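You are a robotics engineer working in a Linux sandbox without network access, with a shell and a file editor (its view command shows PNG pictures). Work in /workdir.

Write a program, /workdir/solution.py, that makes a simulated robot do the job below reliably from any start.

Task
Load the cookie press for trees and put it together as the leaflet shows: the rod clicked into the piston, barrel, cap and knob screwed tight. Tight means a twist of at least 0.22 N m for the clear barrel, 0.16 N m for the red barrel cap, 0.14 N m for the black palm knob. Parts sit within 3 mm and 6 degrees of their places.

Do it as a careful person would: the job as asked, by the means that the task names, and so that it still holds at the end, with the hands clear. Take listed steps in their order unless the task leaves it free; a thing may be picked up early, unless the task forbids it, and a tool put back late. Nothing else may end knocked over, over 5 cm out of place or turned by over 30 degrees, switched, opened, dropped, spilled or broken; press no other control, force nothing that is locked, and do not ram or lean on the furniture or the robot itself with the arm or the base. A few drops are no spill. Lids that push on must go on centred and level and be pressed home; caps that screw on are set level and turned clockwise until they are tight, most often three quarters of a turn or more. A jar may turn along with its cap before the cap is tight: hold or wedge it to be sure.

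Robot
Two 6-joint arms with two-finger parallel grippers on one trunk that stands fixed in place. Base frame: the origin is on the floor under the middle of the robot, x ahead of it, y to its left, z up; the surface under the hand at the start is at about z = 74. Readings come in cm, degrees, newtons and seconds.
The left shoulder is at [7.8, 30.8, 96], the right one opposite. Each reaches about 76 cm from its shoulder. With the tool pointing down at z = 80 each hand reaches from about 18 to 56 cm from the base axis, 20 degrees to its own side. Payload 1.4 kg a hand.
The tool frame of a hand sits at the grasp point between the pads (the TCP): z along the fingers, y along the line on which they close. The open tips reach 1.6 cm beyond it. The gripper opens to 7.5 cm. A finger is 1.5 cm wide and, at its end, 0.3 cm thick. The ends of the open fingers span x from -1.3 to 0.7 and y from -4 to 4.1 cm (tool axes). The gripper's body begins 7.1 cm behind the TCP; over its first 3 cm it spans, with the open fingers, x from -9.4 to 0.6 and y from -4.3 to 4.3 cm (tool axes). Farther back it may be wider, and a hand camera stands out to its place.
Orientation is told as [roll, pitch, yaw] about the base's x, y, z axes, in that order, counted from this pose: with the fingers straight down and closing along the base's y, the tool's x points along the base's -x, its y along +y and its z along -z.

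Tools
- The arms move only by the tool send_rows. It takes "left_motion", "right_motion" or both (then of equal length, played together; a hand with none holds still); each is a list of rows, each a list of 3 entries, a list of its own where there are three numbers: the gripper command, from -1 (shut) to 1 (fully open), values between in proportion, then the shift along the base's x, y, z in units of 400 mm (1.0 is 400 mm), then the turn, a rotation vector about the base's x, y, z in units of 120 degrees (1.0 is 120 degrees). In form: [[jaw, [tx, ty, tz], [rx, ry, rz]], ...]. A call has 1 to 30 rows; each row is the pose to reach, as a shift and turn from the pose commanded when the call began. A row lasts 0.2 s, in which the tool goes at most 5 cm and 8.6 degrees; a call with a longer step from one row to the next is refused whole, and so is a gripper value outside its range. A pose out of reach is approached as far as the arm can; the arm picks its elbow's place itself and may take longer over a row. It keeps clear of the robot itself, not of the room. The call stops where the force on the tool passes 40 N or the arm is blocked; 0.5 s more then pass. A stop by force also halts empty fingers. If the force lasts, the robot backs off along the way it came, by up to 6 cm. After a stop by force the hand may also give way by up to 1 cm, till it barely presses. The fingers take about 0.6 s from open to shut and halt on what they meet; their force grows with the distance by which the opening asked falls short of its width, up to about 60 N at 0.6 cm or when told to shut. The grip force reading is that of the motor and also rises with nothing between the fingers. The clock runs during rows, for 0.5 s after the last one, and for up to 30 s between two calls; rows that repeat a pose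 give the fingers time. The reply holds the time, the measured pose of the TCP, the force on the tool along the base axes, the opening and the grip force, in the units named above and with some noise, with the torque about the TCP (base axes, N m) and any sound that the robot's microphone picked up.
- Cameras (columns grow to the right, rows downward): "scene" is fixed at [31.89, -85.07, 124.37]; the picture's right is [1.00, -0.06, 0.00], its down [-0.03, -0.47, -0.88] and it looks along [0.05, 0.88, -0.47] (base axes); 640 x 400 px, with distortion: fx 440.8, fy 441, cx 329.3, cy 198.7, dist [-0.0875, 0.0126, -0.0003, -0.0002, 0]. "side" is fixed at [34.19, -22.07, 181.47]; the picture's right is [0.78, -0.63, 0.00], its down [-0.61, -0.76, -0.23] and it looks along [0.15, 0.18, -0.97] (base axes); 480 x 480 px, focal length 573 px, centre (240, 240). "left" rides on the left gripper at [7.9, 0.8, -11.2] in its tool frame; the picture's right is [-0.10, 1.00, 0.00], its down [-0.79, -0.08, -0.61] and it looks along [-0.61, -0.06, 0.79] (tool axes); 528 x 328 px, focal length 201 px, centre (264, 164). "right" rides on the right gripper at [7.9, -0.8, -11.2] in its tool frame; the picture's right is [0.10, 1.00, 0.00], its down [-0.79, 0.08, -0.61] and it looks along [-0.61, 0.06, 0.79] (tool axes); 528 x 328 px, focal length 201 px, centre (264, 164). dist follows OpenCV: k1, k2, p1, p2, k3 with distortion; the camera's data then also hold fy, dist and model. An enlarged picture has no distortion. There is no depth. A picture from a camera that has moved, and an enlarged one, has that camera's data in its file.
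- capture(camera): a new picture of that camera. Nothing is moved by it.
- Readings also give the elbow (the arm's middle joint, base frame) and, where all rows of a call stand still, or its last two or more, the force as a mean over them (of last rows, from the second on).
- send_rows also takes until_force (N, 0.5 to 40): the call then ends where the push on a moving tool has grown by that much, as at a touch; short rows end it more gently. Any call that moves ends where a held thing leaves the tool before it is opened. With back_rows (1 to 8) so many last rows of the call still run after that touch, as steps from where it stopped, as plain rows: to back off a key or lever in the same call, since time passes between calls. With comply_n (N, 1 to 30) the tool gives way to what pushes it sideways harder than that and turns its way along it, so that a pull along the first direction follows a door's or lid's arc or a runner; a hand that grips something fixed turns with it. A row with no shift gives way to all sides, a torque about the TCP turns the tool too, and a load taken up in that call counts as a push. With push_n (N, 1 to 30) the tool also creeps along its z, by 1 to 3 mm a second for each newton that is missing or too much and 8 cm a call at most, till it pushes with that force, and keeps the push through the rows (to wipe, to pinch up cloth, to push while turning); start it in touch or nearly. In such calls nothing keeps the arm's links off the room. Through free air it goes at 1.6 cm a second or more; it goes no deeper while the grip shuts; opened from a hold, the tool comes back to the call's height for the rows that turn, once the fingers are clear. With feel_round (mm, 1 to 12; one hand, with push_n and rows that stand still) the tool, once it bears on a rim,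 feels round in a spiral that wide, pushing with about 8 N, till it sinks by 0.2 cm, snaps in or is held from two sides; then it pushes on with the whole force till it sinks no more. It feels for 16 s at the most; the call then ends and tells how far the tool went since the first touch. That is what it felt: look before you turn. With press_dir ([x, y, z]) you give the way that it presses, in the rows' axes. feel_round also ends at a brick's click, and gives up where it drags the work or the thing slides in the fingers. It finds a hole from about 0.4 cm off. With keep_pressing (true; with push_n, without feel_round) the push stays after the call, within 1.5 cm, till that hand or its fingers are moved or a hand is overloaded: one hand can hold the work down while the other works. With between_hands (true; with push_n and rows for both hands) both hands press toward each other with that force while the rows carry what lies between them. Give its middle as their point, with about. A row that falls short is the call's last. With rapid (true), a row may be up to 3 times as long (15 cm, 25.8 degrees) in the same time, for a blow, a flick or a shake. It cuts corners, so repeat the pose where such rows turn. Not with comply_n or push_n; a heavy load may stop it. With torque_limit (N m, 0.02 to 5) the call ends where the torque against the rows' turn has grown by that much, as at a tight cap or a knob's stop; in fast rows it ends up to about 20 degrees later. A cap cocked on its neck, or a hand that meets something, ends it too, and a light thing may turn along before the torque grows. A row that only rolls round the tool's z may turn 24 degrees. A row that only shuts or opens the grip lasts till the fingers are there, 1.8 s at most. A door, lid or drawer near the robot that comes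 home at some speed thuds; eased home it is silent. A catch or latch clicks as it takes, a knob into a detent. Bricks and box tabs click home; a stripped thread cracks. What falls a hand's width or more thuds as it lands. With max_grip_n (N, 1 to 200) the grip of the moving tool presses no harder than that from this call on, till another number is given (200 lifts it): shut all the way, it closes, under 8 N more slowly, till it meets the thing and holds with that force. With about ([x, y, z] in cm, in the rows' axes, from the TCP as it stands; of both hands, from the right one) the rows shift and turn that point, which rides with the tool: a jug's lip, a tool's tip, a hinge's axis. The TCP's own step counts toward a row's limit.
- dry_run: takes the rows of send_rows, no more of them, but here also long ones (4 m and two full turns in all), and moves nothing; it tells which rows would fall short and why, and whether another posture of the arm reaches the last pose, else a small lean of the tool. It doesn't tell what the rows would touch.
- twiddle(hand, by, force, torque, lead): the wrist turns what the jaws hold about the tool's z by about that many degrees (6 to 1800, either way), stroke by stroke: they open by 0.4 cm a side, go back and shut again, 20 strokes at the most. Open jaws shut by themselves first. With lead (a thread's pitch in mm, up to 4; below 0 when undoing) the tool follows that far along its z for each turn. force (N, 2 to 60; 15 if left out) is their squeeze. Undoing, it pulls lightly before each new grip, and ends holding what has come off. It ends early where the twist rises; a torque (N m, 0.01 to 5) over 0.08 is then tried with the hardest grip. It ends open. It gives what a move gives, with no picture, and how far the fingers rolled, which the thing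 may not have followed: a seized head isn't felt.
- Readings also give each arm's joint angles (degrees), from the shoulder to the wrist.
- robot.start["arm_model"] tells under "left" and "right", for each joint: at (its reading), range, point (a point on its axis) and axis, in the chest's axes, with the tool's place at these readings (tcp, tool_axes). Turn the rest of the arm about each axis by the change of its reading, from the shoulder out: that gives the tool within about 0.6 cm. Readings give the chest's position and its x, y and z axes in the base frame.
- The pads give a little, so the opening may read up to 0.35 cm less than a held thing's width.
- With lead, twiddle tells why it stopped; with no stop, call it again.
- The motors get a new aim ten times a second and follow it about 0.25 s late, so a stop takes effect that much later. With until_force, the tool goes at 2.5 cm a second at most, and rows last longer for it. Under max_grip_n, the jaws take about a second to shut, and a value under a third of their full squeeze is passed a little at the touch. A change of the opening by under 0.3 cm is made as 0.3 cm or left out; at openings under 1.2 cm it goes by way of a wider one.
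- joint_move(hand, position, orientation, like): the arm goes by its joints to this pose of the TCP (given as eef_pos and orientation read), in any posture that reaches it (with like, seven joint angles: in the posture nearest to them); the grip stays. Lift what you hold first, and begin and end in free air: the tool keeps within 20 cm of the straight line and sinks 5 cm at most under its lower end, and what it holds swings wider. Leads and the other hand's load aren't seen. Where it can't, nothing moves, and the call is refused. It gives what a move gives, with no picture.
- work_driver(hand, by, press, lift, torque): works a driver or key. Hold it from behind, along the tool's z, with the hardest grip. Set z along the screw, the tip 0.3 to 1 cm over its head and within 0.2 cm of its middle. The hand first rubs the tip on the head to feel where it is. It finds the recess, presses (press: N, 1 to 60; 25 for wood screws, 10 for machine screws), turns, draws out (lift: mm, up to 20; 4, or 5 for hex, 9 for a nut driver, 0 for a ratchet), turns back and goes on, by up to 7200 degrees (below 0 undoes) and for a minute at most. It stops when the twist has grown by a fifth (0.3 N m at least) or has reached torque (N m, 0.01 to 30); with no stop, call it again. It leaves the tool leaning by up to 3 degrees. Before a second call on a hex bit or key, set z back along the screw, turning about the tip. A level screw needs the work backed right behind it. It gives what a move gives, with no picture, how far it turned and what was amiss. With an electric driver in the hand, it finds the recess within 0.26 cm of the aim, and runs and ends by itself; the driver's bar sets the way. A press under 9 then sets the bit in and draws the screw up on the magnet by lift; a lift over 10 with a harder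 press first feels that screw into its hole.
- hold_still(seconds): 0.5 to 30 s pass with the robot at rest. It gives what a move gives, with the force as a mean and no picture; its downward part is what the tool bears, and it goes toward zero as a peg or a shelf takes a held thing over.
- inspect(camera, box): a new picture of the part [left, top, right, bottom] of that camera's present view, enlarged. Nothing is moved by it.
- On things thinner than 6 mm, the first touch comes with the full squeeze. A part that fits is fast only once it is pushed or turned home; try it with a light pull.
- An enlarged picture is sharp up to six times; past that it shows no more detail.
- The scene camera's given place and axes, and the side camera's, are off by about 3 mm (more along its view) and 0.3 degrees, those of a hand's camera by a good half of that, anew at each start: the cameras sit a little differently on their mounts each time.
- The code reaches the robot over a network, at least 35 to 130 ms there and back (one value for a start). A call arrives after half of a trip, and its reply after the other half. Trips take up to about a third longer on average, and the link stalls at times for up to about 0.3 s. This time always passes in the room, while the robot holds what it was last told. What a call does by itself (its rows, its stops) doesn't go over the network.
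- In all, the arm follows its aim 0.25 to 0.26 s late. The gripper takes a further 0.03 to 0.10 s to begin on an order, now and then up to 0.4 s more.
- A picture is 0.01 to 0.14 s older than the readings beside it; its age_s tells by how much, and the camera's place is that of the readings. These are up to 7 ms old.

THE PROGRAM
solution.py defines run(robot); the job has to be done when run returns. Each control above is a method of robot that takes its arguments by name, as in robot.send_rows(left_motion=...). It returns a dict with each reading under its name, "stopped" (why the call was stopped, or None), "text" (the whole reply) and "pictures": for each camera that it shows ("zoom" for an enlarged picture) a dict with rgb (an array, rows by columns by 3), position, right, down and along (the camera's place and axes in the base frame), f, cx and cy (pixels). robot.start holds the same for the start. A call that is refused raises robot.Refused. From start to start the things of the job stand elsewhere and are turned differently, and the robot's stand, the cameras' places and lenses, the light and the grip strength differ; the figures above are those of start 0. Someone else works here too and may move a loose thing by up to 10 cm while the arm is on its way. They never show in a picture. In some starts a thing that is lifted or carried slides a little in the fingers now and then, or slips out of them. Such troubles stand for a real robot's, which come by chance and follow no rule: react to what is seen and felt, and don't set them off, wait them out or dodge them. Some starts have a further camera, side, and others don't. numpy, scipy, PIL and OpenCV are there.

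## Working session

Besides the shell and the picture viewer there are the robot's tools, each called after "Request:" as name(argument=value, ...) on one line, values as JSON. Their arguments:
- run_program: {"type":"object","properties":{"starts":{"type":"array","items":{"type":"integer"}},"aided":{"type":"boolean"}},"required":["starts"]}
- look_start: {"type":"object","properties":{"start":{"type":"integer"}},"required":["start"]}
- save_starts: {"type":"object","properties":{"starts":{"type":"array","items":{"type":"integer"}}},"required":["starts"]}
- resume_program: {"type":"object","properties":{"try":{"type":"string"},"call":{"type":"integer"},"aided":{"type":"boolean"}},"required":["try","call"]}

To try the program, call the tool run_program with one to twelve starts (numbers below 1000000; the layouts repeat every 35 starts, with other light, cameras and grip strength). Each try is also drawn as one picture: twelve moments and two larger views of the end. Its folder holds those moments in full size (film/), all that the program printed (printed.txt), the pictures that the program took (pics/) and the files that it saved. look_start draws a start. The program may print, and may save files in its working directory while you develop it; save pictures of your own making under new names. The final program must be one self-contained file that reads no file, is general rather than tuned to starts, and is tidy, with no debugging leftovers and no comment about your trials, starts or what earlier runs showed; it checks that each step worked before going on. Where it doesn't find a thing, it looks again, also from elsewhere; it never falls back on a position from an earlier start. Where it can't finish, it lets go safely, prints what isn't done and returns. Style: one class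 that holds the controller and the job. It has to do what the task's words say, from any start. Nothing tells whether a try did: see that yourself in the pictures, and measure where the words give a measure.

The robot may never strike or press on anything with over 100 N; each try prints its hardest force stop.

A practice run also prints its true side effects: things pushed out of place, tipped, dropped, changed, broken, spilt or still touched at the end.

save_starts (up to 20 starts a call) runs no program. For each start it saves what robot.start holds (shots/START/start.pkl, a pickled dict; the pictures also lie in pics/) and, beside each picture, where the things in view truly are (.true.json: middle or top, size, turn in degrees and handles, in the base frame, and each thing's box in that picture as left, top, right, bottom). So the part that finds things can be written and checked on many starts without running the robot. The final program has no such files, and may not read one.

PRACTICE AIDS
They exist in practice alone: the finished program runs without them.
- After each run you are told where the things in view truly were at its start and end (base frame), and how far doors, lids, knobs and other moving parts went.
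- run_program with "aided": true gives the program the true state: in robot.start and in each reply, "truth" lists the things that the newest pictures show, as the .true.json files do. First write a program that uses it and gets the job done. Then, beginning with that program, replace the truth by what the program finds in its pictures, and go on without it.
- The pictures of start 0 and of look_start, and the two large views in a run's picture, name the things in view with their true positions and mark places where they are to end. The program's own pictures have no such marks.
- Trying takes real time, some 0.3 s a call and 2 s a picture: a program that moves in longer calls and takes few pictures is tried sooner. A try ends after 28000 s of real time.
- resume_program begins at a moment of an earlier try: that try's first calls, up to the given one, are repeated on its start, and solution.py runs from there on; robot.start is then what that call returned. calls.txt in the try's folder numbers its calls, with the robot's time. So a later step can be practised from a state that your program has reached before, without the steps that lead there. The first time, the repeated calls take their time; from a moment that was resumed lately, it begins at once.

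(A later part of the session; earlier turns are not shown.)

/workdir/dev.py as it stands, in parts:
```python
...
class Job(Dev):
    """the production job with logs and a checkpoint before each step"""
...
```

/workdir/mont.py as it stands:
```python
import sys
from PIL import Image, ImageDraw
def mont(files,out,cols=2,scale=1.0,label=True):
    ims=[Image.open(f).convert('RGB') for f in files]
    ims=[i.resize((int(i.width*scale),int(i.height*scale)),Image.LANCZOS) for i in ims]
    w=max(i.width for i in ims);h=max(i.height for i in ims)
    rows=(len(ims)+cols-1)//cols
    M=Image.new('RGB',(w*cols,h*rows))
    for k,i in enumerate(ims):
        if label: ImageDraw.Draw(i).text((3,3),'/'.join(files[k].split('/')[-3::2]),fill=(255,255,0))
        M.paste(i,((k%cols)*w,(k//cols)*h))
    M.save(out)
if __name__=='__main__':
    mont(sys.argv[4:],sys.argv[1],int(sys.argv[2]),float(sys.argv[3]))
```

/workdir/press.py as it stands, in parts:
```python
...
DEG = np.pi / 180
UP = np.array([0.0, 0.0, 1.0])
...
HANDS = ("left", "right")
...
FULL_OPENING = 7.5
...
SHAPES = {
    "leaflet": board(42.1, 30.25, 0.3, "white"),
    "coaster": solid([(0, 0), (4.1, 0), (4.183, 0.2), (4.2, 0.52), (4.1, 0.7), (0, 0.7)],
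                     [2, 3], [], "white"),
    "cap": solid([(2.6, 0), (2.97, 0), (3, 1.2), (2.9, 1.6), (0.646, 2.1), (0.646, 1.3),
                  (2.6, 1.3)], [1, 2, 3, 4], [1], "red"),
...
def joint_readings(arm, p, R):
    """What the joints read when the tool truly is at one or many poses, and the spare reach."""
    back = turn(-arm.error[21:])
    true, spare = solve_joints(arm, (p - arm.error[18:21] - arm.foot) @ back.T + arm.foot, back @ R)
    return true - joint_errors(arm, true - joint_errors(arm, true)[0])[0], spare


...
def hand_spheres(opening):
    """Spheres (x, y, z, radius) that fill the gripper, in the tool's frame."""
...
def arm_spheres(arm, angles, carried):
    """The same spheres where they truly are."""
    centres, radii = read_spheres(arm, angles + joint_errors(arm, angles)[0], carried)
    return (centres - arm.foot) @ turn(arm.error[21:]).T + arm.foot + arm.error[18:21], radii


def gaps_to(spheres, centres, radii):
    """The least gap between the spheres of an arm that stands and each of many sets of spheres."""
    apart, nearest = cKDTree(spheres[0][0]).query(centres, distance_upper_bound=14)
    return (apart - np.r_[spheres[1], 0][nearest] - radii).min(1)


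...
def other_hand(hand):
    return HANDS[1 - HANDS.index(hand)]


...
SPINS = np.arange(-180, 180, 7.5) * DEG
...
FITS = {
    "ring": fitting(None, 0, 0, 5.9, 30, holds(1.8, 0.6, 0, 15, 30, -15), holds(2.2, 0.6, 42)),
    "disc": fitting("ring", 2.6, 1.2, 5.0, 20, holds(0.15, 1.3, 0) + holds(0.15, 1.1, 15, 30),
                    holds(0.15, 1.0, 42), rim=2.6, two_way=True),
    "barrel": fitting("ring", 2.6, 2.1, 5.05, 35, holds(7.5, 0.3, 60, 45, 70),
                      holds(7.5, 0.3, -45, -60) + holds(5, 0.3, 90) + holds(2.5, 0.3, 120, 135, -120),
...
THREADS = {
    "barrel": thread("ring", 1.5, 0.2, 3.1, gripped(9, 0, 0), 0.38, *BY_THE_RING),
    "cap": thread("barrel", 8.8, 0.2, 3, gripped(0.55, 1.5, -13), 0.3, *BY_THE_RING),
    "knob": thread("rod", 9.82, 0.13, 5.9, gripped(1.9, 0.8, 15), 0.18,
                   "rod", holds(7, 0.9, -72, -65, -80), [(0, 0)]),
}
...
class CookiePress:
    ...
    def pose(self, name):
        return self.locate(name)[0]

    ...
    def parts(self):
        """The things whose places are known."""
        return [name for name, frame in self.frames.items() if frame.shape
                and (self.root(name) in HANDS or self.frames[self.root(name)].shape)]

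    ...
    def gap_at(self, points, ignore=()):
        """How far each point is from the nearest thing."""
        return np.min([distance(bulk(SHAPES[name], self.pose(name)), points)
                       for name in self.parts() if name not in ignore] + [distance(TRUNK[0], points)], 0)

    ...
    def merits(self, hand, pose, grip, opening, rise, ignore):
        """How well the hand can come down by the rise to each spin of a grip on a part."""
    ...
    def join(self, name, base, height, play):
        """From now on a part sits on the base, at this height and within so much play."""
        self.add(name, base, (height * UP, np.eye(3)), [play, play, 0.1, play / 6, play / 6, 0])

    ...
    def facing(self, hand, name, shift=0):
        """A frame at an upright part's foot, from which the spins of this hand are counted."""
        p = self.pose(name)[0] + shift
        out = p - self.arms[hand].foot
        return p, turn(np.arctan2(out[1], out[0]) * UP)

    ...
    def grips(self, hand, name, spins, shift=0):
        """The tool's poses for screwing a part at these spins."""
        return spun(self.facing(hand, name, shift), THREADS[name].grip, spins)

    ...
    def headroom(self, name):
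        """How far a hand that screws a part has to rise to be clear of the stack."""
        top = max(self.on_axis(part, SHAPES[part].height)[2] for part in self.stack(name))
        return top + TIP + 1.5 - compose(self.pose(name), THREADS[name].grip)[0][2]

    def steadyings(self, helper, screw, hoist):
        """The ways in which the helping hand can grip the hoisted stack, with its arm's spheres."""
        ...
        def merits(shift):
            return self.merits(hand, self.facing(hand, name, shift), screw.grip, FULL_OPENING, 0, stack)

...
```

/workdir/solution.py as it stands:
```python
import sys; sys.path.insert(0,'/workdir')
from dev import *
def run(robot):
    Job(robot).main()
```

```bash
cd /workdir; ls runs/048_start46/ov | sed -n 1,400p | tr '\n' ' ' | cut -c1-1500; echo; cd runs/048_start46/ov; python ../../../mont.py /tmp/m.png 4 0.6 110_barrel.png 111_ring.png 112_barrel.png 137_barrel.png 138_ring.png 139_ring.png 140_barrel.png 148_ring.png 168_ring.png 170_barrel.png 177_ring.png 201_ring.png
```

```text
004_leaflet.png 005_coaster.png 006_cap.png 007_disc.png 008_star.png 009_heart.png 010_rack.png 011_dough.png 012_holder.png 014_piston.png 015_collar.png 016_knob.png 017_ring.png 018_barrel.png 019_rod.png 021_barrel.png 021_cap.png 021_coaster.png 021_collar.png 021_disc.png 021_dough.png 021_heart.png 021_holder.png 021_knob.png 021_piston.png 021_rod.png 021_star.png 022_rod.png 023_rod.png 025_barrel.png 025_coaster.png 025_dough.png 025_holder.png 025_knob.png 025_leaflet.png 025_piston.png 025_ring.png 025_rod.png 028_barrel.png 028_cap.png 028_coaster.png 028_collar.png 028_disc.png 028_dough.png 028_heart.png 028_holder.png 028_knob.png 028_piston.png 028_ring.png 028_rod.png 028_star.png 030_coaster.png 030_dough.png 030_heart.png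 030_holder.png 030_knob.png 030_leaflet.png 030_ring.png 030_rod.png 034_barrel.png 034_cap.png 034_ring.png 035_ring.png 036_ring.png 038_ring.png 043_ring.png 045_ring.png 047_ring.png 053_ring.png 054_barrel.png 054_cap.png 054_coaster.png 054_collar.png 054_disc.png 054_dough.png 054_heart.png 054_holder.png 054_leaflet.png 054_piston.png 054_ring.png 054_star.png 057_barrel.png 057_coaster.png 057_collar.png 057_disc.png 057_heart.png 057_holder.png 057_piston.png 057_star.png 058_disc.png 059_disc.png 061_disc.png 065_disc.png 067_disc.png 068_ring.png 069_disc.png 071_disc.png 072_ring.png 074_disc.png 075_ring.png 081_disc.png 082_ring.png 085_ring.png 086_disc.png 087_barrel.png 087_cap.png 087_coaster.png 087_collar.png 087_dou
```

View /tmp/m.png

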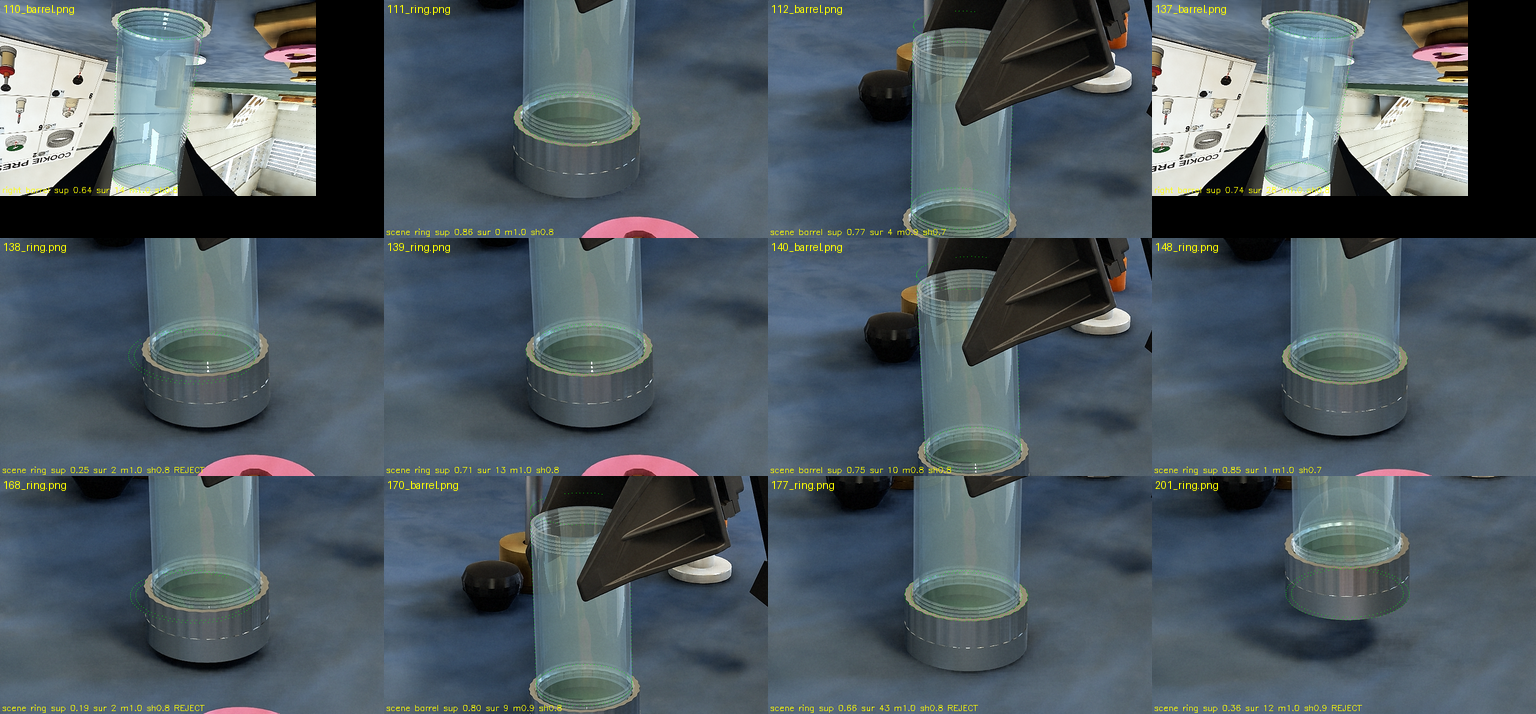

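```bash
cd /workdir; sed -n 1,200p src/p2_fit.py
```

```text
# ---------------------------------------------------------------- pictures

# Ranges of hue in degrees, saturation and brightness.
TINTS = {
    "table": ((200, 232), (0.16, 0.7), (0.14, 0.7)),
    "shade": ((203, 235), (0.3, 0.85), (0.03, 0.7)),
    "red": ((-14, 9), (0.55, 1), (0.12, 1)),
    "orange": ((5, 29), (0.62, 1), (0.12, 1)),
    "yellow": ((32, 58), (0.68, 1), (0.45, 1)),
    "wood": ((24, 50), (0.3, 0.8), (0.15, 0.85)),
    "tan": ((28, 60), (0.2, 0.7), (0.25, 1)),
    "green": ((90, 185), (0.25, 1), (0.03, 1)),
    "pink": ((-50, -5), (0.2, 0.62), (0.35, 1)),
    "white": ((-90, 270), (0, 0.22), (0.33, 1)),
    "black": ((-90, 270), (0, 1), (0, 0.17)),
    "steel": ((-90, 270), (0, 1), (0, 1)),
    "clear": ((150, 228), (0.04, 0.5), (0.2, 1)),
}


def tinted(colours, tint):
    low, high = np.array(TINTS[tint], np.float32).T
    return ((colours >= low) & (colours <= high)).all(-1)


def colours_of(rgb, f):
    """Hue, saturation and brightness, made brighter where the table round about lies in shadow."""
    colours = cv2.cvtColor(cv2.GaussianBlur(rgb.astype(np.float32) / 255, (0, 0), 0.8), cv2.COLOR_RGB2HSV)
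    colours[..., 0] = (colours[..., 0] + 90) % 360 - 90
    table, window = tinted(colours, "shade").astype(np.float32), (int(0.14 * f),) * 2
    light, share = (cv2.blur(cv2.blur(image, window), window) for image in (table * colours[..., 2], table))
    colours[..., 2] = np.minimum(colours[..., 2] * np.maximum(0.25 * (share + 0.03) / (light + 0.01), 1), 1)
    return colours


def as_view(picture):
    """A picture freed of distortion, with its colours, and in tones with even noise."""
    rgb, f = np.asarray(picture["rgb"], np.uint8), picture["f"]
    centre = np.array([picture["cx"], picture["cy"]]) - 0.5
    distortion = np.array(picture.get("dist", np.zeros(5)), float)
    if distortion.any():
        rgb = cv2.undistort(rgb, np.array([[f, 0, centre[0]], [0, f, centre[1]], UP]), distortion)
    axes = np.stack([picture["right"], picture["down"], picture["along"]], 1)
    return Record(rgb=rgb, f=f, centre=centre, size=np.array(rgb.shape[1::-1]), bulge=distortion[0],
                  pose=(np.array(picture["position"], float), turn(turn_vector(axes))), colours=colours_of(rgb, f),
                  tone=cv2.GaussianBlur(16 * np.sqrt(rgb.astype(np.float32) + 8), (0, 0), 0.8))


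def project(view, points):
    local = (points - view.pose[0]) @ view.pose[1]
    return view.centre + view.f * local[..., :2] / np.maximum(local[..., 2:], 0.1)


def framed(view, points, border=3):
    pixels = project(view, points)
    return ((pixels > border) & (pixels < view.size - 1 - border)).all(-1)


def window(view, pixels, margin):
    """The edges of the part of the camera's own picture that is to be enlarged to show these pixels."""
    offsets = pixels - view.centre
    pixels = view.centre + offsets * (1 + view.bulge * dot(offsets, offsets)[:, None] / view.f ** 2)
    low, high = pixels.min(0) - margin, pixels.max(0) + margin
    extra = np.maximum(view.size / 6 - (high - low), 0) / 2
    return [int(round(edge)) for edge in np.r_[np.maximum(low - extra, 0), np.minimum(high + extra, view.size)]]


def sample(image, pixels):
    """An image's values at the pixels, or at its border for those beyond it."""
    column, row = (np.clip(pixels[..., k] + 0.5, 0, image.shape[1 - k] - 1).astype(int) for k in (0, 1))
    return image[row, column]


# ---------------------------------------------------------------- fitting outlines to pictures

def nudged(pose, motion):
    return pose[0] + motion[:3], turn(motion[3:6]) @ pose[1]


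def visible_outline(view, shape, pose, hidden, count):
    """About so many outline points in the body's frame, less those that can't be seen."""
    points, tangents = outline(shape, (view.pose[0] - pose[0]) @ pose[1], shape.girth / count)
    world = points @ pose[1].T + pose[0]
    seen = framed(view, world) & ~hidden(world)
    return Record(points=points[seen], tangents=tangents[seen], share=seen.sum() / max(len(seen), 1), tint=shape.tint,
                  inner=0.8 * points[seen] + 0.1 * shape.height * UP)


def edge_model(view, edges, pose):
    """Pixels and normals of outline points, and their motion as the body shifts, turns, swells."""
    arms = edges.points @ pose[1].T
    local = (arms + pose[0] - view.pose[0]) @ view.pose[1]
    depth, axes = np.maximum(local[:, 2:], 0.1), view.pose[1].T
    slope = (axes[:2] - (local[:, :2] / depth)[..., None] * axes[2]) * (view.f / depth)[..., None]
    outward = unit(edges.points * [1, 1, 0]) @ pose[1].T
    direction = unit(dot(slope, (edges.tangents @ pose[1].T)[:, None]))
    return Record(pixels=view.centre + view.f * local[:, :2] / depth,
                  normals=direction[:, ::-1] * [1, -1],
                  inner=project(view, edges.inner @ pose[1].T + pose[0]),
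                  motion=np.concatenate([slope, np.cross(arms[:, None], slope),
                                         slope @ outward[..., None]], 2))


def nearest_edges(view, pixels, normals, reach):
    """Offset along each normal to the likeliest edge, and the contrast of that edge."""
    offsets = np.arange(-reach - 1.5, reach + 1.6, 0.5)
    profile = 0
    for side in (-1.5, 0, 1.5):
        at = (pixels + side * normals[:, ::-1] * [1, -1])[:, None] + offsets[:, None] * normals[:, None]
        profile = profile + cv2.remap(view.tone, at.astype(np.float32), None, cv2.INTER_LINEAR,
                                      borderMode=cv2.BORDER_REPLICATE) / 3
    slope = np.linalg.norm(profile[:, 2:] - profile[:, :-2], axis=2)
    before, here, after, offsets = slope[:, :-2], slope[:, 1:-1], slope[:, 2:], offsets[2:-2]
    merit = ((here >= before) & (here > after)) * np.minimum(here, 25)
    best = np.arange(len(pixels)), (merit * np.exp(-1.4 * (offsets / reach) ** 2)).argmax(1)
    bend = np.minimum(before[best] - 2 * here[best] + after[best], -1e-6)
    return offsets[best[1]] + 0.25 * np.clip((before[best] - after[best]) / bend, -1, 1), merit[best]


def edge_maps(view, blur):
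    """How strongly an edge runs near each second pixel, for eight directions of its normal."""
    gx, gy = (cv2.Sobel(view.tone, cv2.CV_32F, *order) / 8 for order in ((1, 0), (0, 1)))
    xx, xy, yy = (cv2.pyrDown(dot(a, b)) for a, b in ((gx, gx), (gx, gy), (gy, gy)))
    maps = []
    for c, s in heading(np.arange(8) * np.pi / 8)[:, :2].astype(np.float32):
        strength = np.sqrt(np.clip(c * c * xx + 2 * c * s * xy + s * s * yy, 0, 64)) / 8
        maps.append(cv2.GaussianBlur(strength, (0, 0), blur / 2) * max(1, blur / 3))
    return np.pad(maps - 0.8 * np.mean(maps, 0), ((0, 0), (1, 1), (1, 1)))


def likely_motions(view, model, tint, prior):
    """A few distinct small motions under which the outline lies near edges round its tint."""
    root = np.linalg.cholesky(prior)
    motion = model.motion[..., :6] @ root
    spread = np.sqrt((motion ** 2).sum((1, 2)).mean())
    if spread < 1.5:
        return [np.zeros(6)]
    random = np.random.default_rng(0)
    maps, matches = edge_maps(view, np.clip(spread / 8, 1.2, 6)), tinted(view.colours, tint)
    bins = np.round(np.arctan2(*model.normals.T[::-1]) * 8 / np.pi).astype(int) % 8
    draws = 1.4 * random.standard_normal((2500, 6))
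    for scatter in (0.4, 0.2, None):
        moves = np.tensordot(draws, motion, (1, 2))
        at = np.clip(((model.pixels + moves) / 2 + 1.5).astype(int), 0, np.array(maps.shape[:0:-1]) - 1)
        merit = (120 * maps[bins, at[..., 1], at[..., 0]].mean(1)
                 + 20 * sample(matches, model.inner + moves).mean(1) - dot(draws, draws) / 2)
        draws = draws[np.argsort(-merit)]
        if scatter:
            draws = np.repeat(draws[:60], 20, 0) + scatter * random.standard_normal((1200, 6))
    across, chosen = dot(motion.transpose(2, 0, 1), model.normals), []
    while len(draws) and len(chosen) < 3:
        chosen.append(root @ draws[0])
        draws = draws[((draws - draws[0]) @ across).std(1) > 2]
    return chosen + [np.zeros(6)]


def refine(view, edges, pose, prior, motion):
    """Pulls the outline onto the nearest edges; tells how well it fits and what it measures."""
    firmness = np.diag([0.0] * 6 + [1 / 0.012 ** 2])
    stiffness = firmness + np.pad(np.linalg.inv(prior), (0, 1))
    motion = np.r_[motion, 0]
    for reach in (7, 5, 4, 3, 2.5):
        model = edge_model(view, edges, nudged(pose, motion))
        rows = dot(model.motion.transpose(2, 0, 1), model.normals).T
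        start = model.pixels + model.normals * rows[:, 6:] * motion[6]
        offsets, contrast = nearest_edges(view, start, model.normals, reach)
        values = offsets + rows @ motion
        for _ in range(4):
            misses = values - rows @ motion
            weights = np.clip(contrast / 8, 0, 1) / (1 + (4 * misses / reach) ** 2) * 150 / len(rows)
            info, pull = rows.T @ (rows * weights[:, None]), rows.T @ (weights * values)
            motion = np.linalg.solve(info + stiffness, pull)
    support = np.mean(np.clip((contrast - 1.5) / 3, 0, 1) * np.exp(-(misses / 1.2) ** 2))
    info = info + firmness
    return Record(motion=motion[:6], support=support, surprise=motion @ stiffness @ motion,
                  doubt=min(np.sqrt(np.trace(prior[:3, :3])), 3),
                  match=tinted(sample(view.colours, model.inner), edges.tint).mean(), share=edges.share,
                  info=info[:6, :6] - np.outer(info[6, :6], info[6, :6]) / info[6, 6],
                  pull=pull[:6] - info[6, :6] * pull[6] / info[6, 6])


def fit_outline(view, shape, pose, prior, hidden):
    """The best fit of a body near its expected pose, or None if too little of it is in sight."""
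    prior = prior + 1e-7 * np.eye(6)
    few = visible_outline(view, shape, pose, hidden, 200)
    if few.share < 0.3:
        return None
    fits = [refine(view, few, pose, prior, motion)
            for motion in likely_motions(view, edge_model(view, few, pose), shape.tint, prior)]
    motion = max(fits, key=lambda fit: 80 * fit.support + 20 * fit.match - fit.surprise / 2).motion
    p, R = nudged(pose, motion)
    many = visible_outline(view, shape, (p, R), hidden, 600)
    edge_on = not (shape.flat or shape.sides) and abs(R[:, 2] @ unit(p - view.pose[0])) < 0.17
    return None if edge_on or many.share < 0.3 else refine(view, many, pose, prior, motion)


def missed(results):
    """Whether some look should have shown a thing and none did."""
    return False in results and True not in results
```

```bash
cd /workdir; grep -n "FITS = " -A42 src/p1_head.py src/p3_space.py | cut -d- -f3- | cut -c1-150; grep -n "THREADS = " -B3 -A22 src/*.py | cut -d- -f3- | cut -c1-150; cd runs/048_start46/ov; python ../../../mont.py /tmp/m.png 3 1.0 099_barrel.png 101_barrel.png 103_barrel.png 105_barrel.png 107_barrel.png 200_barrel.png
```

```text
src/p3_space.py:152:FITS = {
    "ring": fitting(None, 0, 0, 5.9, 30, holds(1.8, 0.6, 0, 15, 30, -15), holds(2.2, 0.6, 42)),
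    "disc": fitting("ring", 2.6, 1.2, 5.0, 20, holds(0.15, 1.3, 0) + holds(0.15, 1.1, 15, 30),
                    holds(0.15, 1.0, 42), rim=2.6, two_way=True),
    "barrel": fitting("ring", 2.6, 2.1, 5.05, 35, holds(7.5, 0.3, 60, 45, 70),
                      holds(7.5, 0.3, -45, -60) + holds(5, 0.3, 90) + holds(2.5, 0.3, 120, 135, -120),
                      two_way=True),
    "dough": fitting("barrel", 10, 0, 4.1, 3, holds(6.2, 1.6, 0, 15) + holds(6.6, 1, 30, 45, -45),
                     holds(3.8, 0.5, 60, 90, -60, -90), rim=10, two_way=True),
    "piston": fitting("barrel", 10, 7.6, 1.9, 25, holds(1, 1.6, 0) + holds(1.3, 1.3, 15, 30),
                      holds(1.6, 1.1, 42), rim=9.4),
    "rod": fitting("piston", 2.2, 0.8, 1.1, 60,
                   holds(8, 0.5, 0, 15, 30, -20) + holds(8, 1.2, 45, 60, -60, 75),
                   holds(8.5, 1.2, 90, -90) + holds(5.5, 1.2, 90, -90) + holds(2, 1.2, 90, -90)),
    "cap": fitting("rod", 11, 1.0, 5.9, 40, holds(0.55, 1.5, -13), holds(0.9, 1.1, 0, 15, 30, 42)),
    "collar": fitting("rod", 11, 2.5, 2.1, 20,
                      holds(1.2, 1.4, 0, -15) + holds(1.4, 1.2, 15, 30) + holds(1.2, 1.1, 55, -55),
                      holds(1.5, 1, 42), rim=5.4, two_way=True),
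    "knob": fitting("rod", 11, 10.5, 4.05, 40, holds(1.9, 0.8, 15, 0, 30), holds(1.9, 0.7, 42)),
}


def thread(base, seat, pitch, turns, hold, twist, steadied, steadying, hoists):
    """A part screws down to the seat on its base, and is tight when the wrist feels this twist, in
    N m. For that the other hand steadies a part lower down with one of the holds given, for which
    the stack is hoisted by one of the pairs of a rise and a pull towards the turning arm."""
    return Record(base=base, seat=seat, pitch=pitch, turns=turns, grip=invert(hold), twist=twist,
                  steadied=steadied, steadying=steadying, hoists=hoists)


BY_THE_RING = "ring", holds(1.4, 0.7, -68, -78), [(rise, pull) for rise in (7.5, 9.5, 12) for pull in (0, 5, 10)]
THREADS = {
    "barrel": thread("ring", 1.5, 0.2, 3.1, gripped(9, 0, 0), 0.38, *BY_THE_RING),
    "cap": thread("barrel", 8.8, 0.2, 3, gripped(0.55, 1.5, -13), 0.3, *BY_THE_RING),
    "knob": thread("rod", 9.82, 0.13, 5.9, gripped(1.9, 0.8, 15), 0.18,
                   "rod", holds(7, 0.9, -72, -65, -80), [(0, 0)]),
}


BY_THE_RING = "ring", holds(1.4, 0.7, -68, -78), [(rise, pull) for rise in (7.5, 9.5, 12) for pull in (0, 5, 10)]
src/p3_space.py:183:THREADS = {
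    "barrel": thread("ring", 1.5, 0.2, 3.1, gripped(9, 0, 0), 0.38, *BY_THE_RING),
    "cap": thread("barrel", 8.8, 0.2, 3, gripped(0.55, 1.5, -13), 0.3, *BY_THE_RING),
    "knob": thread("rod", 9.82, 0.13, 5.9, gripped(1.9, 0.8, 15), 0.18,
                   "rod", holds(7, 0.9, -72, -65, -80), [(0, 0)]),
}
```

View /tmp/m.png

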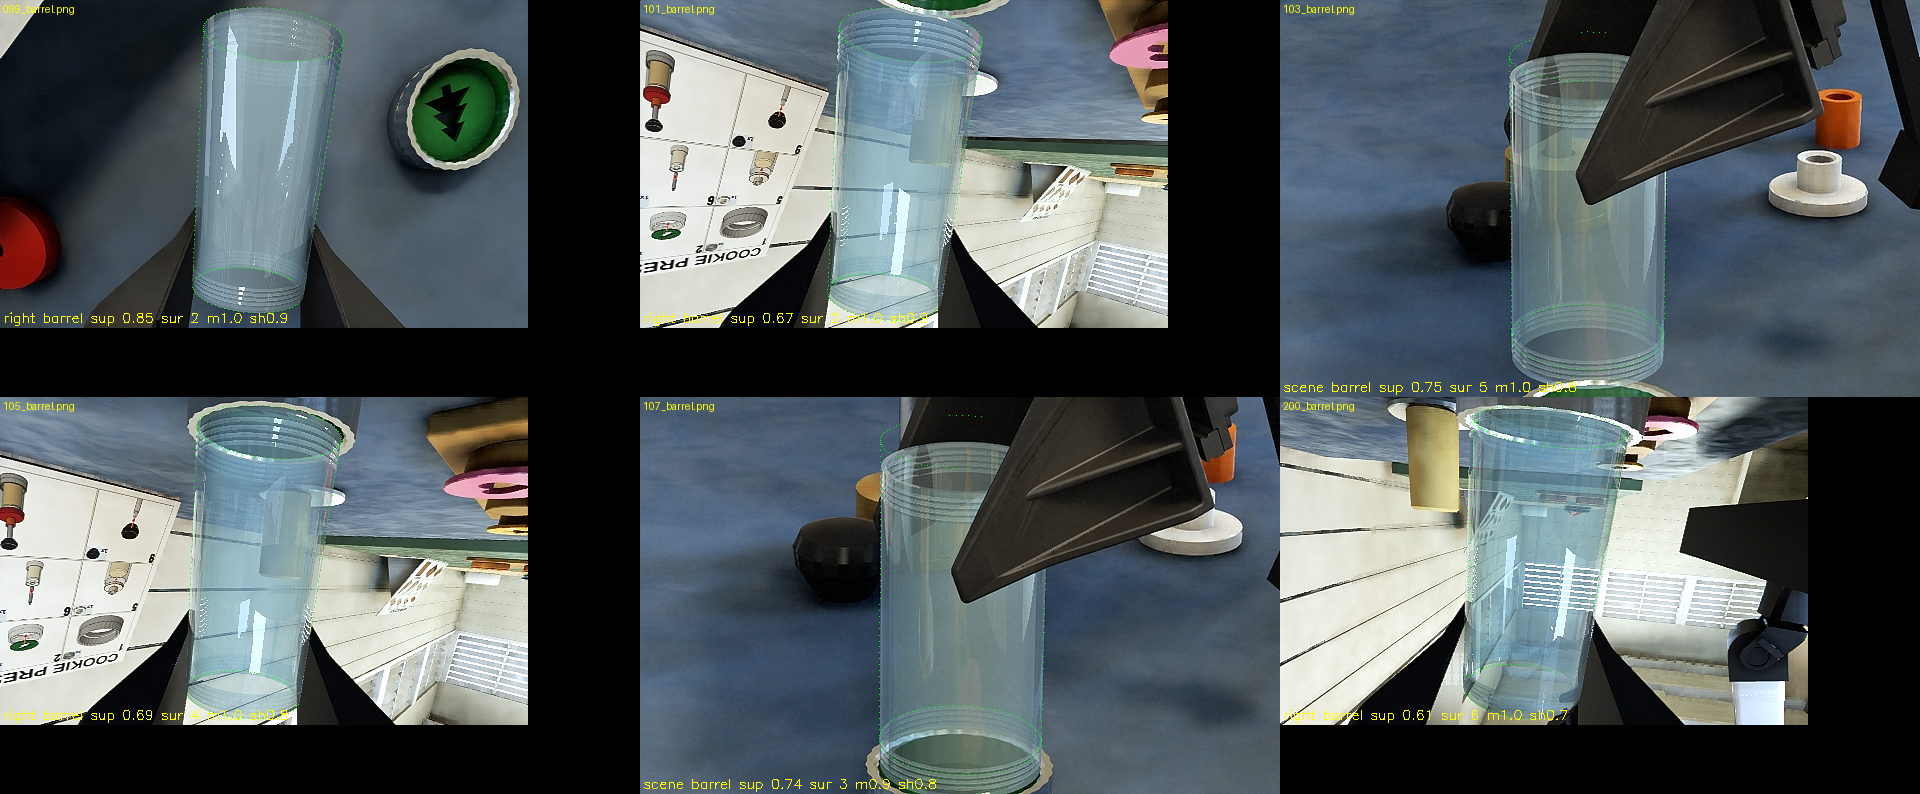

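```bash
cd /workdir; for k in 43 45 47; do grep -B1 "^SHORT" runs/048_start$k/log.txt | grep "^#" | cut -c1-420; done; grep -n "LAST" runs/048_start4*/log.txt | cut -c1-170; cat res.py | head -20
```

```text
#122 t132 send r n5 j0.89 d[-3.86 -5.37  2.27]  p [25.88, -2.37, 87.26] F [0.0, 0.9, -1.5] T [0.04, -0.03, 0.0] w 7.1 g 0.0  {'right hand out of reach, approached as far as the arm can': "row 5 (row 5: the arm would meet the robot's body; short by 0.6 cm and 0.0 degrees)"}
#666 t822 send l n3 j0.61 d[ 0.18 -0.07 -2.25]  p [26.53, -10.09, 99.98] F [2.5, -4.9, 3.6] T [0.0, 0.04, -0.02] w 6.06 g 0.2  {'left hand out of reach, approached as far as the arm can': 'row 2 (row 2: the arm would meet the other arm; short by 1.0 cm and 0.0 degrees)'}
#670 t825 send l n11 j0.61 d[-0.25 -0.06 -2.55]  p [26.65, -10.19, 99.91] F [0.5, -0.9, 1.5] T [-0.02, 0.02, -0.03] w 6.06 g 0.1  {'left hand out of reach, approached as far as the arm can': 'row 1 (row 1: the arm would meet the other arm; short by 1.0 cm and 0.0 degrees)'}
#708 t862 send l n3 j0.61 d[ 0.18  0.05 -1.93]  p [26.44, -10.04, 99.8] F [-1.0, -0.8, 0.5] T [-0.02, 0.02, 0.06] w 6.06 g 0.1  {'left hand out of reach, approached as far as the arm can': 'row 2 (row 2: the arm would meet the other arm; short by 0.9 cm and 0.0 degrees)'}
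#709 t863 send l n2 j0.61 d[-0.34 -0.31  0.47]  p [26.41, -10.04, 99.8] F [-0.8, 0.6, -0.1] T [-0.05, 0.02, -0.02] w 6.06 g 0.0  {'left hand out of reach, approached as far as the arm can': 'row 2 (row 2: the arm would meet the other arm; short by 0.6 cm and 0.0 degrees)'}
#712 t865 send l n10 j0.61 d[-0.18 -0.01 -2.27]  p [26.41, -10.04, 99.8] F [-1.0, 0.3, -0.7] T [-0.03, 0.03, -0.02] w 6.06 g 0.1  {'left hand out of reach, approached as far as the arm can': 'row 1 (row 1: the arm would meet the other arm; short by 1.2 cm and 0.0 degrees)'}
#713 t866 send l n2 j0.61 d[-0.2  -0.15  0.24]  p [26.41, -10.04, 99.8] F [-0.7, 0.9, -0.4] T [0.0, 0.01, 0.01] w 6.06 g 0.2  {'left hand out of reach, approached as far as the arm can': 'row 2 (row 2: the arm would meet the other arm; short by 0.4 cm and 0.0 degrees)'}
#101 t149 send l n26 j-1.00 d[-26.02   8.13  17.03]  p [42.82, 6.37, 97.75] F [7.2, -2.1, 0.4] T [0.05, -0.01, -0.06] w 4.96 g 31.4  {'left hand out of reach, approached as far as the arm can': 'row 26 (row 26: joint 4 at its end (1 is at the shoulder); short by 0.5 cm and 4.0 degrees)'}
runs/048_start42/log.txt:339:LAST barrel right arc [-120.   112.5] last [-120.   -67.5] hoist [0.  0.  7.5] helper spin 112
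runs/048_start42/log.txt:711:LAST cap right arc [-127.5  120. ] last [-127.5  -67.5] hoist [0.  0.  7.5] helper spin 112
runs/048_start42/log.txt:1050:LAST knob left arc [-67.5  67.5] last [-67.5  67.5] hoist [0. 0. 0.] helper spin -120
runs/048_start43/log.txt:283:LAST barrel left arc [-120.  120.] last [ 67.5 120. ] hoist [ 0.  0. 12.] helper spin -120
runs/048_start43/log.txt:615:LAST cap left arc [-120.  120.] last [ 67.5 120. ] hoist [0.  0.  7.5] helper spin -112
runs/048_start43/log.txt:915:LAST knob right arc [-97.5  97.5] last [-97.5  97.5] hoist [0. 0. 0.] helper spin 120
runs/048_start44/log.txt:282:LAST barrel left arc [-112.5  120. ] last [ 60. 120.] hoist [0.  0.  9.5] helper spin -112
runs/048_start44/log.txt:683:LAST cap left arc [ 45.  127.5] last [ 82.5 127.5] hoist [0.  0.  7.5] helper spin -112
runs/048_start44/log.txt:1010:LAST knob right arc [-75.  75.] last [-75.  75.] hoist [0. 0. 0.] helper spin 120
runs/048_start45/log.txt:410:LAST barrel right arc [-120.  120.] last [-120.   -67.5] hoist [ 0.  0. 12.] helper spin 112
runs/048_start45/log.txt:735:LAST cap right arc [-127.5  127.5] last [-127.5  -75. ] hoist [0.  0.  7.5] helper spin 112
runs/048_start45/log.txt:1176:LAST knob left arc [-60.  60.] last [-60.  60.] hoist [0. 0. 0.] helper spin -128
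runs/048_start47/log.txt:452:LAST barrel right arc [-112.5  120. ] last [-112.5  -52.5] hoist [0.  0.  7.5] helper spin 120
runs/048_start48/log.txt:347:LAST barrel left arc [-112.5  120. ] last [ 60. 120.] hoist [0.  0.  7.5] helper spin -120
runs/048_start48/log.txt:683:LAST cap right arc [-127.5  127.5] last [-127.5  -67.5] hoist [0.  0.  7.5] helper spin 112
runs/048_start48/log.txt:971:LAST knob right arc [-112.5  112.5] last [-112.5  112.5] hoist [0. 0. 0.] helper spin 112
runs/048_start49/log.txt:327:LAST barrel right arc [-120.  120.] last [-120.   -67.5] hoist [0.  0.  7.5] helper spin 112
runs/048_start49/log.txt:659:LAST cap right arc [-120.  120.] last [-120.   -67.5] hoist [0.  0.  7.5] helper spin 112
runs/048_start49/log.txt:947:LAST knob right arc [-105.  105.] last [-105.  105.] hoist [0. 0. 0.] helper spin 120
import sys
run,k,until=sys.argv[1:4]; extra=sys.argv[4] if len(sys.argv)>4 else ''
open('/workdir/solution.py','w').write('''import sys; sys.path.insert(0,'/workdir')
from dev import *
def run(robot):
    s=Job.resume(robot,'/workdir/runs/%s/ck_%s.pkl'); s.until=%s
    for k,v in dict(unproven={},random=np.random.default_rng(0),variety=0,site=s.pose('ring')[0] if 'ring' in s.frames else None).items(): s.__dict__.setdefault(k,v)
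    %s
    s.main()
'''%(run,k,until,extra))
import re
print(re.search(r'CHECKPOINT %s call \d+'%k,open('/workdir/runs/%s/log.txt'%run).read())[0])
```

```bash
cd /workdir; sed -n 1,150p src/p3_space.py
```

```text
# ---------------------------------------------------------------- room to move

def hand_spheres(opening):
    """Spheres (x, y, z, radius) that fill the gripper, in the tool's frame."""
    spheres = [(x, y, -8.3, 1.3) for x in (-8.2, -5.6, -3.2, -0.6) for y in (-4, -2, 0, 2, 4)]
    spheres += [(x, y, -6.3, 0.9) for x in (-8.5, -0.2) for y in (-2.4, -1.2, 0, 1.2, 2.4)]
    spheres += [(-4.4, 0, z, 3.3) for z in (-11.5, -14, -16.6, -19)]
    spheres += [(x, 0, -12, 1) for x in (0, 2, 4, 6)] + [(8.9, y, -11.9, 1.6) for y in (-0.6, 0.6)]
    for z in (1.45, 0.8, 0, -1, -2, -3, -4, -5, -6.5):
        back = np.interp(z, [-5, -4, -2, 0, TIP], [-9.5, -6.8, -3.8, -2, -0.5])
        r = np.interp(z, [-5, TIP], [1.1, 0.15])
        for x in np.linspace(back + r, 0.7 - r, int(2 - back / 1.4)):
            spheres += [(x, side * (opening / 2 + r), z, r) for side in (1, -1)]
    return np.array(spheres)


def grounding(p, R, opening):
    """How far tool poses are raised to keep the fingertips just off the table."""
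    corners = np.array([(x, side * opening / 2, TIP) for x in (-0.5, 0.7) for side in (1, -1)])
    return np.clip(TABLE_Z + 0.15 - p[..., 2] - (R[..., 2, :] @ corners.T).min(-1), 0, 0.9)


def way_out(R):
    """The steepest way up on which the fingers of a tool so turned keep to their planes."""
    return unit(UP - R[..., 1] * R[..., 2:, 1])


def body_spheres(shape, pose):
    """Small spheres all round a body."""
    rim = (shape.radius - 0.3) * heading(np.arange(10) * np.pi / 5)
    heights = np.linspace(0.15, shape.height - 0.15, int(2 + shape.height / 2))
    points = (rim + heights[:, None, None] * UP).reshape(-1, 3)
    return np.c_[points @ pose[1].T + pose[0], np.full(len(points), 0.3)]


def read_spheres(arm, angles, carried):
    """Centres and radii of the spheres on the tool and along the links, for many joint readings,
    as the robot believes them to be."""
    chain = linkage(arm, angles)
    _, shoulder, elbow, knuckle, wrist, _ = np.moveaxis(chain.points, -2, 0)
    bow, motor = np.cross(unit(knuckle - elbow), chain.axes[:, 1]), chain.axes[:, 4]
    links = [elbow + share * (knuckle - elbow) for share in np.linspace(0, 1, 6)]
    links += [link + offset * bow for link, offset in zip(links, (6, 3.8, 2.2))]
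    links += [elbow + share * (shoulder - elbow) for share in (0.4, 0.6)]
    links += [wrist + 6.5 * motor, wrist + 9.5 * motor + 2 * unit(knuckle - wrist)]
    centres = np.concatenate([chain.p[:, None] + carried[:, :3] @ chain.R.transpose(0, 2, 1),
                              np.stack(links, 1)], 1)
    return centres, np.r_[carried[:, 3], [4.3] * len(links)]


def arm_spheres(arm, angles, carried):
    """The same spheres where they truly are."""
    centres, radii = read_spheres(arm, angles + joint_errors(arm, angles)[0], carried)
    return (centres - arm.foot) @ turn(arm.error[21:]).T + arm.foot + arm.error[18:21], radii


def gaps_to(spheres, centres, radii):
    """The least gap between the spheres of an arm that stands and each of many sets of spheres."""
    apart, nearest = cKDTree(spheres[0][0]).query(centres, distance_upper_bound=14)
    return (apart - np.r_[spheres[1], 0][nearest] - radii).min(1)


def box(centre, axes, half):
    return Record(centre=np.array(centre, float), axes=axes, half=np.array(half, float))


def bulk(shape, pose):
    return box(middle(shape, pose), pose[1], shape.half)


def distance(solid, points):
    """Signed distance from a box, or from a cylinder if it has only two half sizes."""
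    local = abs((points - solid.centre) @ solid.axes)
    if len(solid.half) == 2:
        local = np.stack([np.hypot(local[..., 0], local[..., 1]), local[..., 2]], -1)
    over = local - solid.half
    return np.sqrt((np.maximum(over, 0) ** 2).sum(-1)) + np.minimum(over.max(-1), 0)


def least_gaps(solid, centres, radii):
    """The least gap, up to 5 cm, between a solid and each of many sets of spheres."""
    near = np.square(centres - solid.centre).sum(-1) < (np.linalg.norm(solid.half) + 5 + radii) ** 2
    gaps = np.full(near.shape, 5.0)
    gaps[near] = distance(solid, centres[near]) - radii[near.nonzero()[1]]
    return gaps.min(1)


# The robot keeps its hands out of these parts of itself.
TRUNK = [box([0, 0, 82.7], np.eye(3), [17, 43.7, 3.5]), box([0, 0, 90], np.eye(3), [7, 7, 70])]
PEDESTALS = [box([6, y, 94], np.eye(3), [6.5, 9]) for y in (-30, 30)]
TRUNK_BLOCK = slab((0, -13.5, 13.5, -40, 40), (89.5, -13.5, 13.5, -40, 40))


def other_hand(hand):
    return HANDS[1 - HANDS.index(hand)]


def station(hand, x, y, z, yaw, tilt):
    """A tool pose, given for the left hand with its angles in degrees, and mirrored for the right."""
    side = 1 if hand == "left" else -1
    return np.array([x, side * y, z], float), turn(side * yaw * DEG * UP) @ turn([0, -tilt * DEG, 0]) @ TOOL_DOWN


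HOME = (26, 38, 106, 10, 20)
LOOKOUTS = [(27, 26, 100, -10, 0), (36, 24, 106, -15, 30), (36, 10, 104, -20, 16), (42, 36, 100, 10, 12),
            (32, 22, 98, -80, 0)]


def gripped(height, depth, tilt):
    """A part's pose in the tool's frame. Its axis at this height lies so deep beyond the TCP, and
    the tool leans from straight down that axis by the tilt, in degrees, camera side down."""
    R = TOOL_DOWN @ turn([0, tilt * DEG, 0])
    return depth * UP - height * R[:, 2], R


def holds(height, depth, *tilts):
    return [gripped(height, depth, tilt) for tilt in tilts]


def spun(pose, grip, angles):
    """Tool poses for a grip, given in a part's frame, turned by these angles about its axis."""
    spins = pose[1] @ turn(np.outer(angles, UP))
    return pose[0] + spins @ grip[0], spins @ grip[1]


SPINS = np.arange(-180, 180, 7.5) * DEG


def best(plans):
    return max((plan for plan in plans if plan.merit > -np.inf), key=lambda plan: plan.merit, default=None)


def widest_arc(free, doors):
    """The widest unbroken run of free spins that has a door, which is a spin with a merit."""
    labels = ndimage.label(free)[0]
    runs = [labels == label for label in set(labels[free & (doors > -np.inf)])]
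    return best(Record(merit=np.ptp(SPINS[run]), arc=SPINS[run][[0, -1]], door=SPINS[run][doors[run].argmax()])
                for run in runs if np.ptp(SPINS[run]) > 35 * DEG)


# ---------------------------------------------------------------- what goes where

def fitting(guide, entry, seat, width, squeeze, good, spare=(), rim=None, two_way=False):
    """A part goes in along the axis of its guide, meets it with its foot at the entry height and
    comes to rest at the seat. It is so wide where it is held. With the good holds it can be
    fitted, with the spare ones only moved; the fingers have to stay above the rim."""
    return Record(guide=guide, entry=entry, seat=seat, width=width, squeeze=squeeze, good=good,
                  spare=good + list(spare), rim=rim, two_way=two_way)
```

```bash
cd /workdir; cat t17.py; cat > t20.py <<'E'
import sys,pickle
from dev import *
def load(run,k):
    s=Job.__new__(Job); d=pickle.load(open('runs/%s/ck_%s.pkl'%(run,k),'rb')); d.pop('_n'); s.__dict__.update(d)
    for n,f in s.frames.items(): f.shape=f.shape and SHAPES.get(n)
    return s
if __name__=='__main__':
    s=load('048_start47',8)
    for n in s.parts(): print(n,s.frames[n].parent,s.pose(n)[0])
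    name='cap'; screw=THREADS[name]
    for hand in HANDS:
        arm=s.arms[hand]; print(hand,arm.foot,arm.read[0],arm.held,arm.opening,arm.error[18:])
        s.variety=0
        stack=s.stack(name)
        m=lambda sh:s.merits(hand,s.facing(hand,name,sh),screw.grip,FULL_OPENING,0,stack)
        show=lambda a:''.join('#' if x else '.' for x in a)
        print('free ',show(m(0)>-np.inf)); print('doors',show(m(s.headroom(name)*UP)>-np.inf))
        for rise,pull in screw.hoists:
            hoist=rise*UP-pull*s.facing(hand,name)[1][:,0]
            aloft=m(hoist)>-np.inf
            turning=arm_spheres(arm,joint_readings(arm,*s.grips(hand,name,SPINS,hoist))[0],hand_spheres(FITS[name].width+2))
            L=list(s.steadyings(other_hand(hand),screw,hoist))
            print(rise,pull,show(aloft),'gap %.1f'%s.gap_at(s.pose("ring")[0]+np.linspace(rise*UP,hoist,4),stack).min(),[ (round(st[1]/DEG),int((aloft&(gaps_to(sp,*turning)>1)).sum()),int((aloft&(gaps_to(sp,*turning)>0)).sum())) for _,st,sp in L])
E
python t20.py
```

```text
from t9 import *
for k in eval(sys.argv[1]):
    s=world(k); out=[]; site=s.free_spots('ring',1)[0]; s.rest('ring',site,np.eye(3),.1)
    for name in ('disc','barrel','dough','piston','rod','cap','collar','knob'):
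        fit=FITS[name]; s.join(name,*((THREADS[name].base,THREADS[name].seat) if name in THREADS else (fit.guide,fit.seat)),.05)
        if name in THREADS:
            p=best(p for h in HANDS for p in s.turning_plans(h,name)); out.append('%s%.0f/%.0f^%d'%(p.hand[0],np.ptp(p.arc)/DEG,np.ptp(p.last)/DEG,p.hoist[2])+("<%.0f"%np.hypot(*p.hoist[:2]) if p.hoist[0] else "")+'h%.0f(%.1f)'%(p.steadying[1]/DEG,p.merit) if p else name+':NOTURN')
    print(k,site[:2],*out,flush=True)
leaflet None [ 80.56 -21.2   87.18]
coaster None [76.82  7.79 74.06]
cap barrel [33.74 -0.48 84.94]
disc ring [33.76 -0.49 75.19]
star None [69.52 21.6  76.18]
heart None [57.45  9.62 76.2 ]
rack None [63.45 15.57 74.02]
dough barrel [33.86 -0.38 75.54]
holder None [ 44.22 -25.93  74.04]
piston barrel [33.81 -0.41 83.14]
collar None [ 40.6  -26.85  74.05]
knob None [ 29.62 -11.46  73.97]
ring None [33.75 -0.48 74.06]
barrel ring [33.77 -0.46 75.53]
rod piston [33.83 -0.43 83.84]
left [ 6.02 30.   96.  ] [ 26.15  37.36 105.98] None 7.4 [-1.06  0.36  0.18  0.   -0.01  0.  ]
free  ........##########.............##########.......
doors ........####..........................###.......
7.5 0 ........######......................#####....... gap 10.8 [(-112, 6, 6), (-105, 5, 6)]
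7.5 5 ........########.................########....... gap 10.8 [(-120, 9, 10), (-112, 9, 10), (-105, 8, 10), (-112, 9, 10)]
7.5 10 .......#############..........############...... gap 10.0 [(-120, 12, 15), (-112, 11, 14), (-105, 10, 13), (-112, 15, 16)]
9.5 0 ........#####........................####....... gap 11.8 [(-120, 5, 6), (-112, 5, 6), (-105, 4, 5), (-120, 5, 6), (-112, 5, 5)]
9.5 5 ........#######....................######....... gap 11.8 [(-120, 8, 9), (-112, 7, 8), (-105, 7, 8), (-120, 8, 9), (-112, 7, 8)]
9.5 10 .......##########...............##########...... gap 10.0 [(-120, 12, 14), (-112, 11, 14), (-105, 10, 13), (-112, 13, 14)]
12 0 ........###...........................###....... gap 13.3 [(-120, 5, 6), (-112, 4, 5), (-105, 4, 5), (-120, 5, 6), (-112, 4, 5)]
12 5 ........#####.......................#####....... gap 13.3 [(-120, 7, 8), (-112, 7, 8), (-105, 6, 7), (-120, 7, 8), (-112, 6, 7)]
12 10 .......#######.....................#######...... gap 10.0 [(-120, 11, 12), (-112, 11, 11), (-105, 10, 11), (-112, 10, 11)]
right [  6.02 -30.    96.  ] [33.42 -0.97 98.36] None 7.48 [ 0.05  0.24  0.16 -0.   -0.02  0.  ]
free  ........############.........#############......
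doors ........#####.......................#####.......
7.5 0 ........#######...................#######....... gap 10.8 [(105, 8, 9), (112, 8, 9), (120, 8, 9), (112, 8, 9), (120, 8, 9)]
7.5 5 ........##########.............###########...... gap 7.1 [(105, 9, 12), (112, 11, 13), (120, 12, 14), (112, 12, 13), (120, 13, 14)]
7.5 10 ........##################################...... gap 5.3 [(105, 9, 15), (112, 10, 16), (120, 11, 18), (112, 17, 22)]
9.5 0 ........######.....................######....... gap 11.8 [(105, 7, 8), (112, 7, 8), (120, 8, 9), (112, 7, 8), (120, 8, 9)]
9.5 5 ........########.................#########...... gap 8.5 [(105, 9, 11), (112, 11, 12), (120, 11, 12), (112, 11, 11), (120, 11, 12)]
9.5 10 ........###########...........############...... gap 7.1 [(105, 9, 12), (112, 11, 13), (120, 12, 15), (112, 14, 15)]
12 0 ........####.........................####....... gap 13.3 [(112, 6, 7), (120, 7, 8), (112, 5, 6), (120, 7, 8)]
12 5 ........######.....................#######...... gap 10.6 [(112, 9, 10), (120, 10, 11), (112, 9, 10), (120, 10, 11)]
12 10 ........########.................#########...... gap 9.5 [(112, 11, 13), (120, 12, 13), (112, 12, 13)]
```

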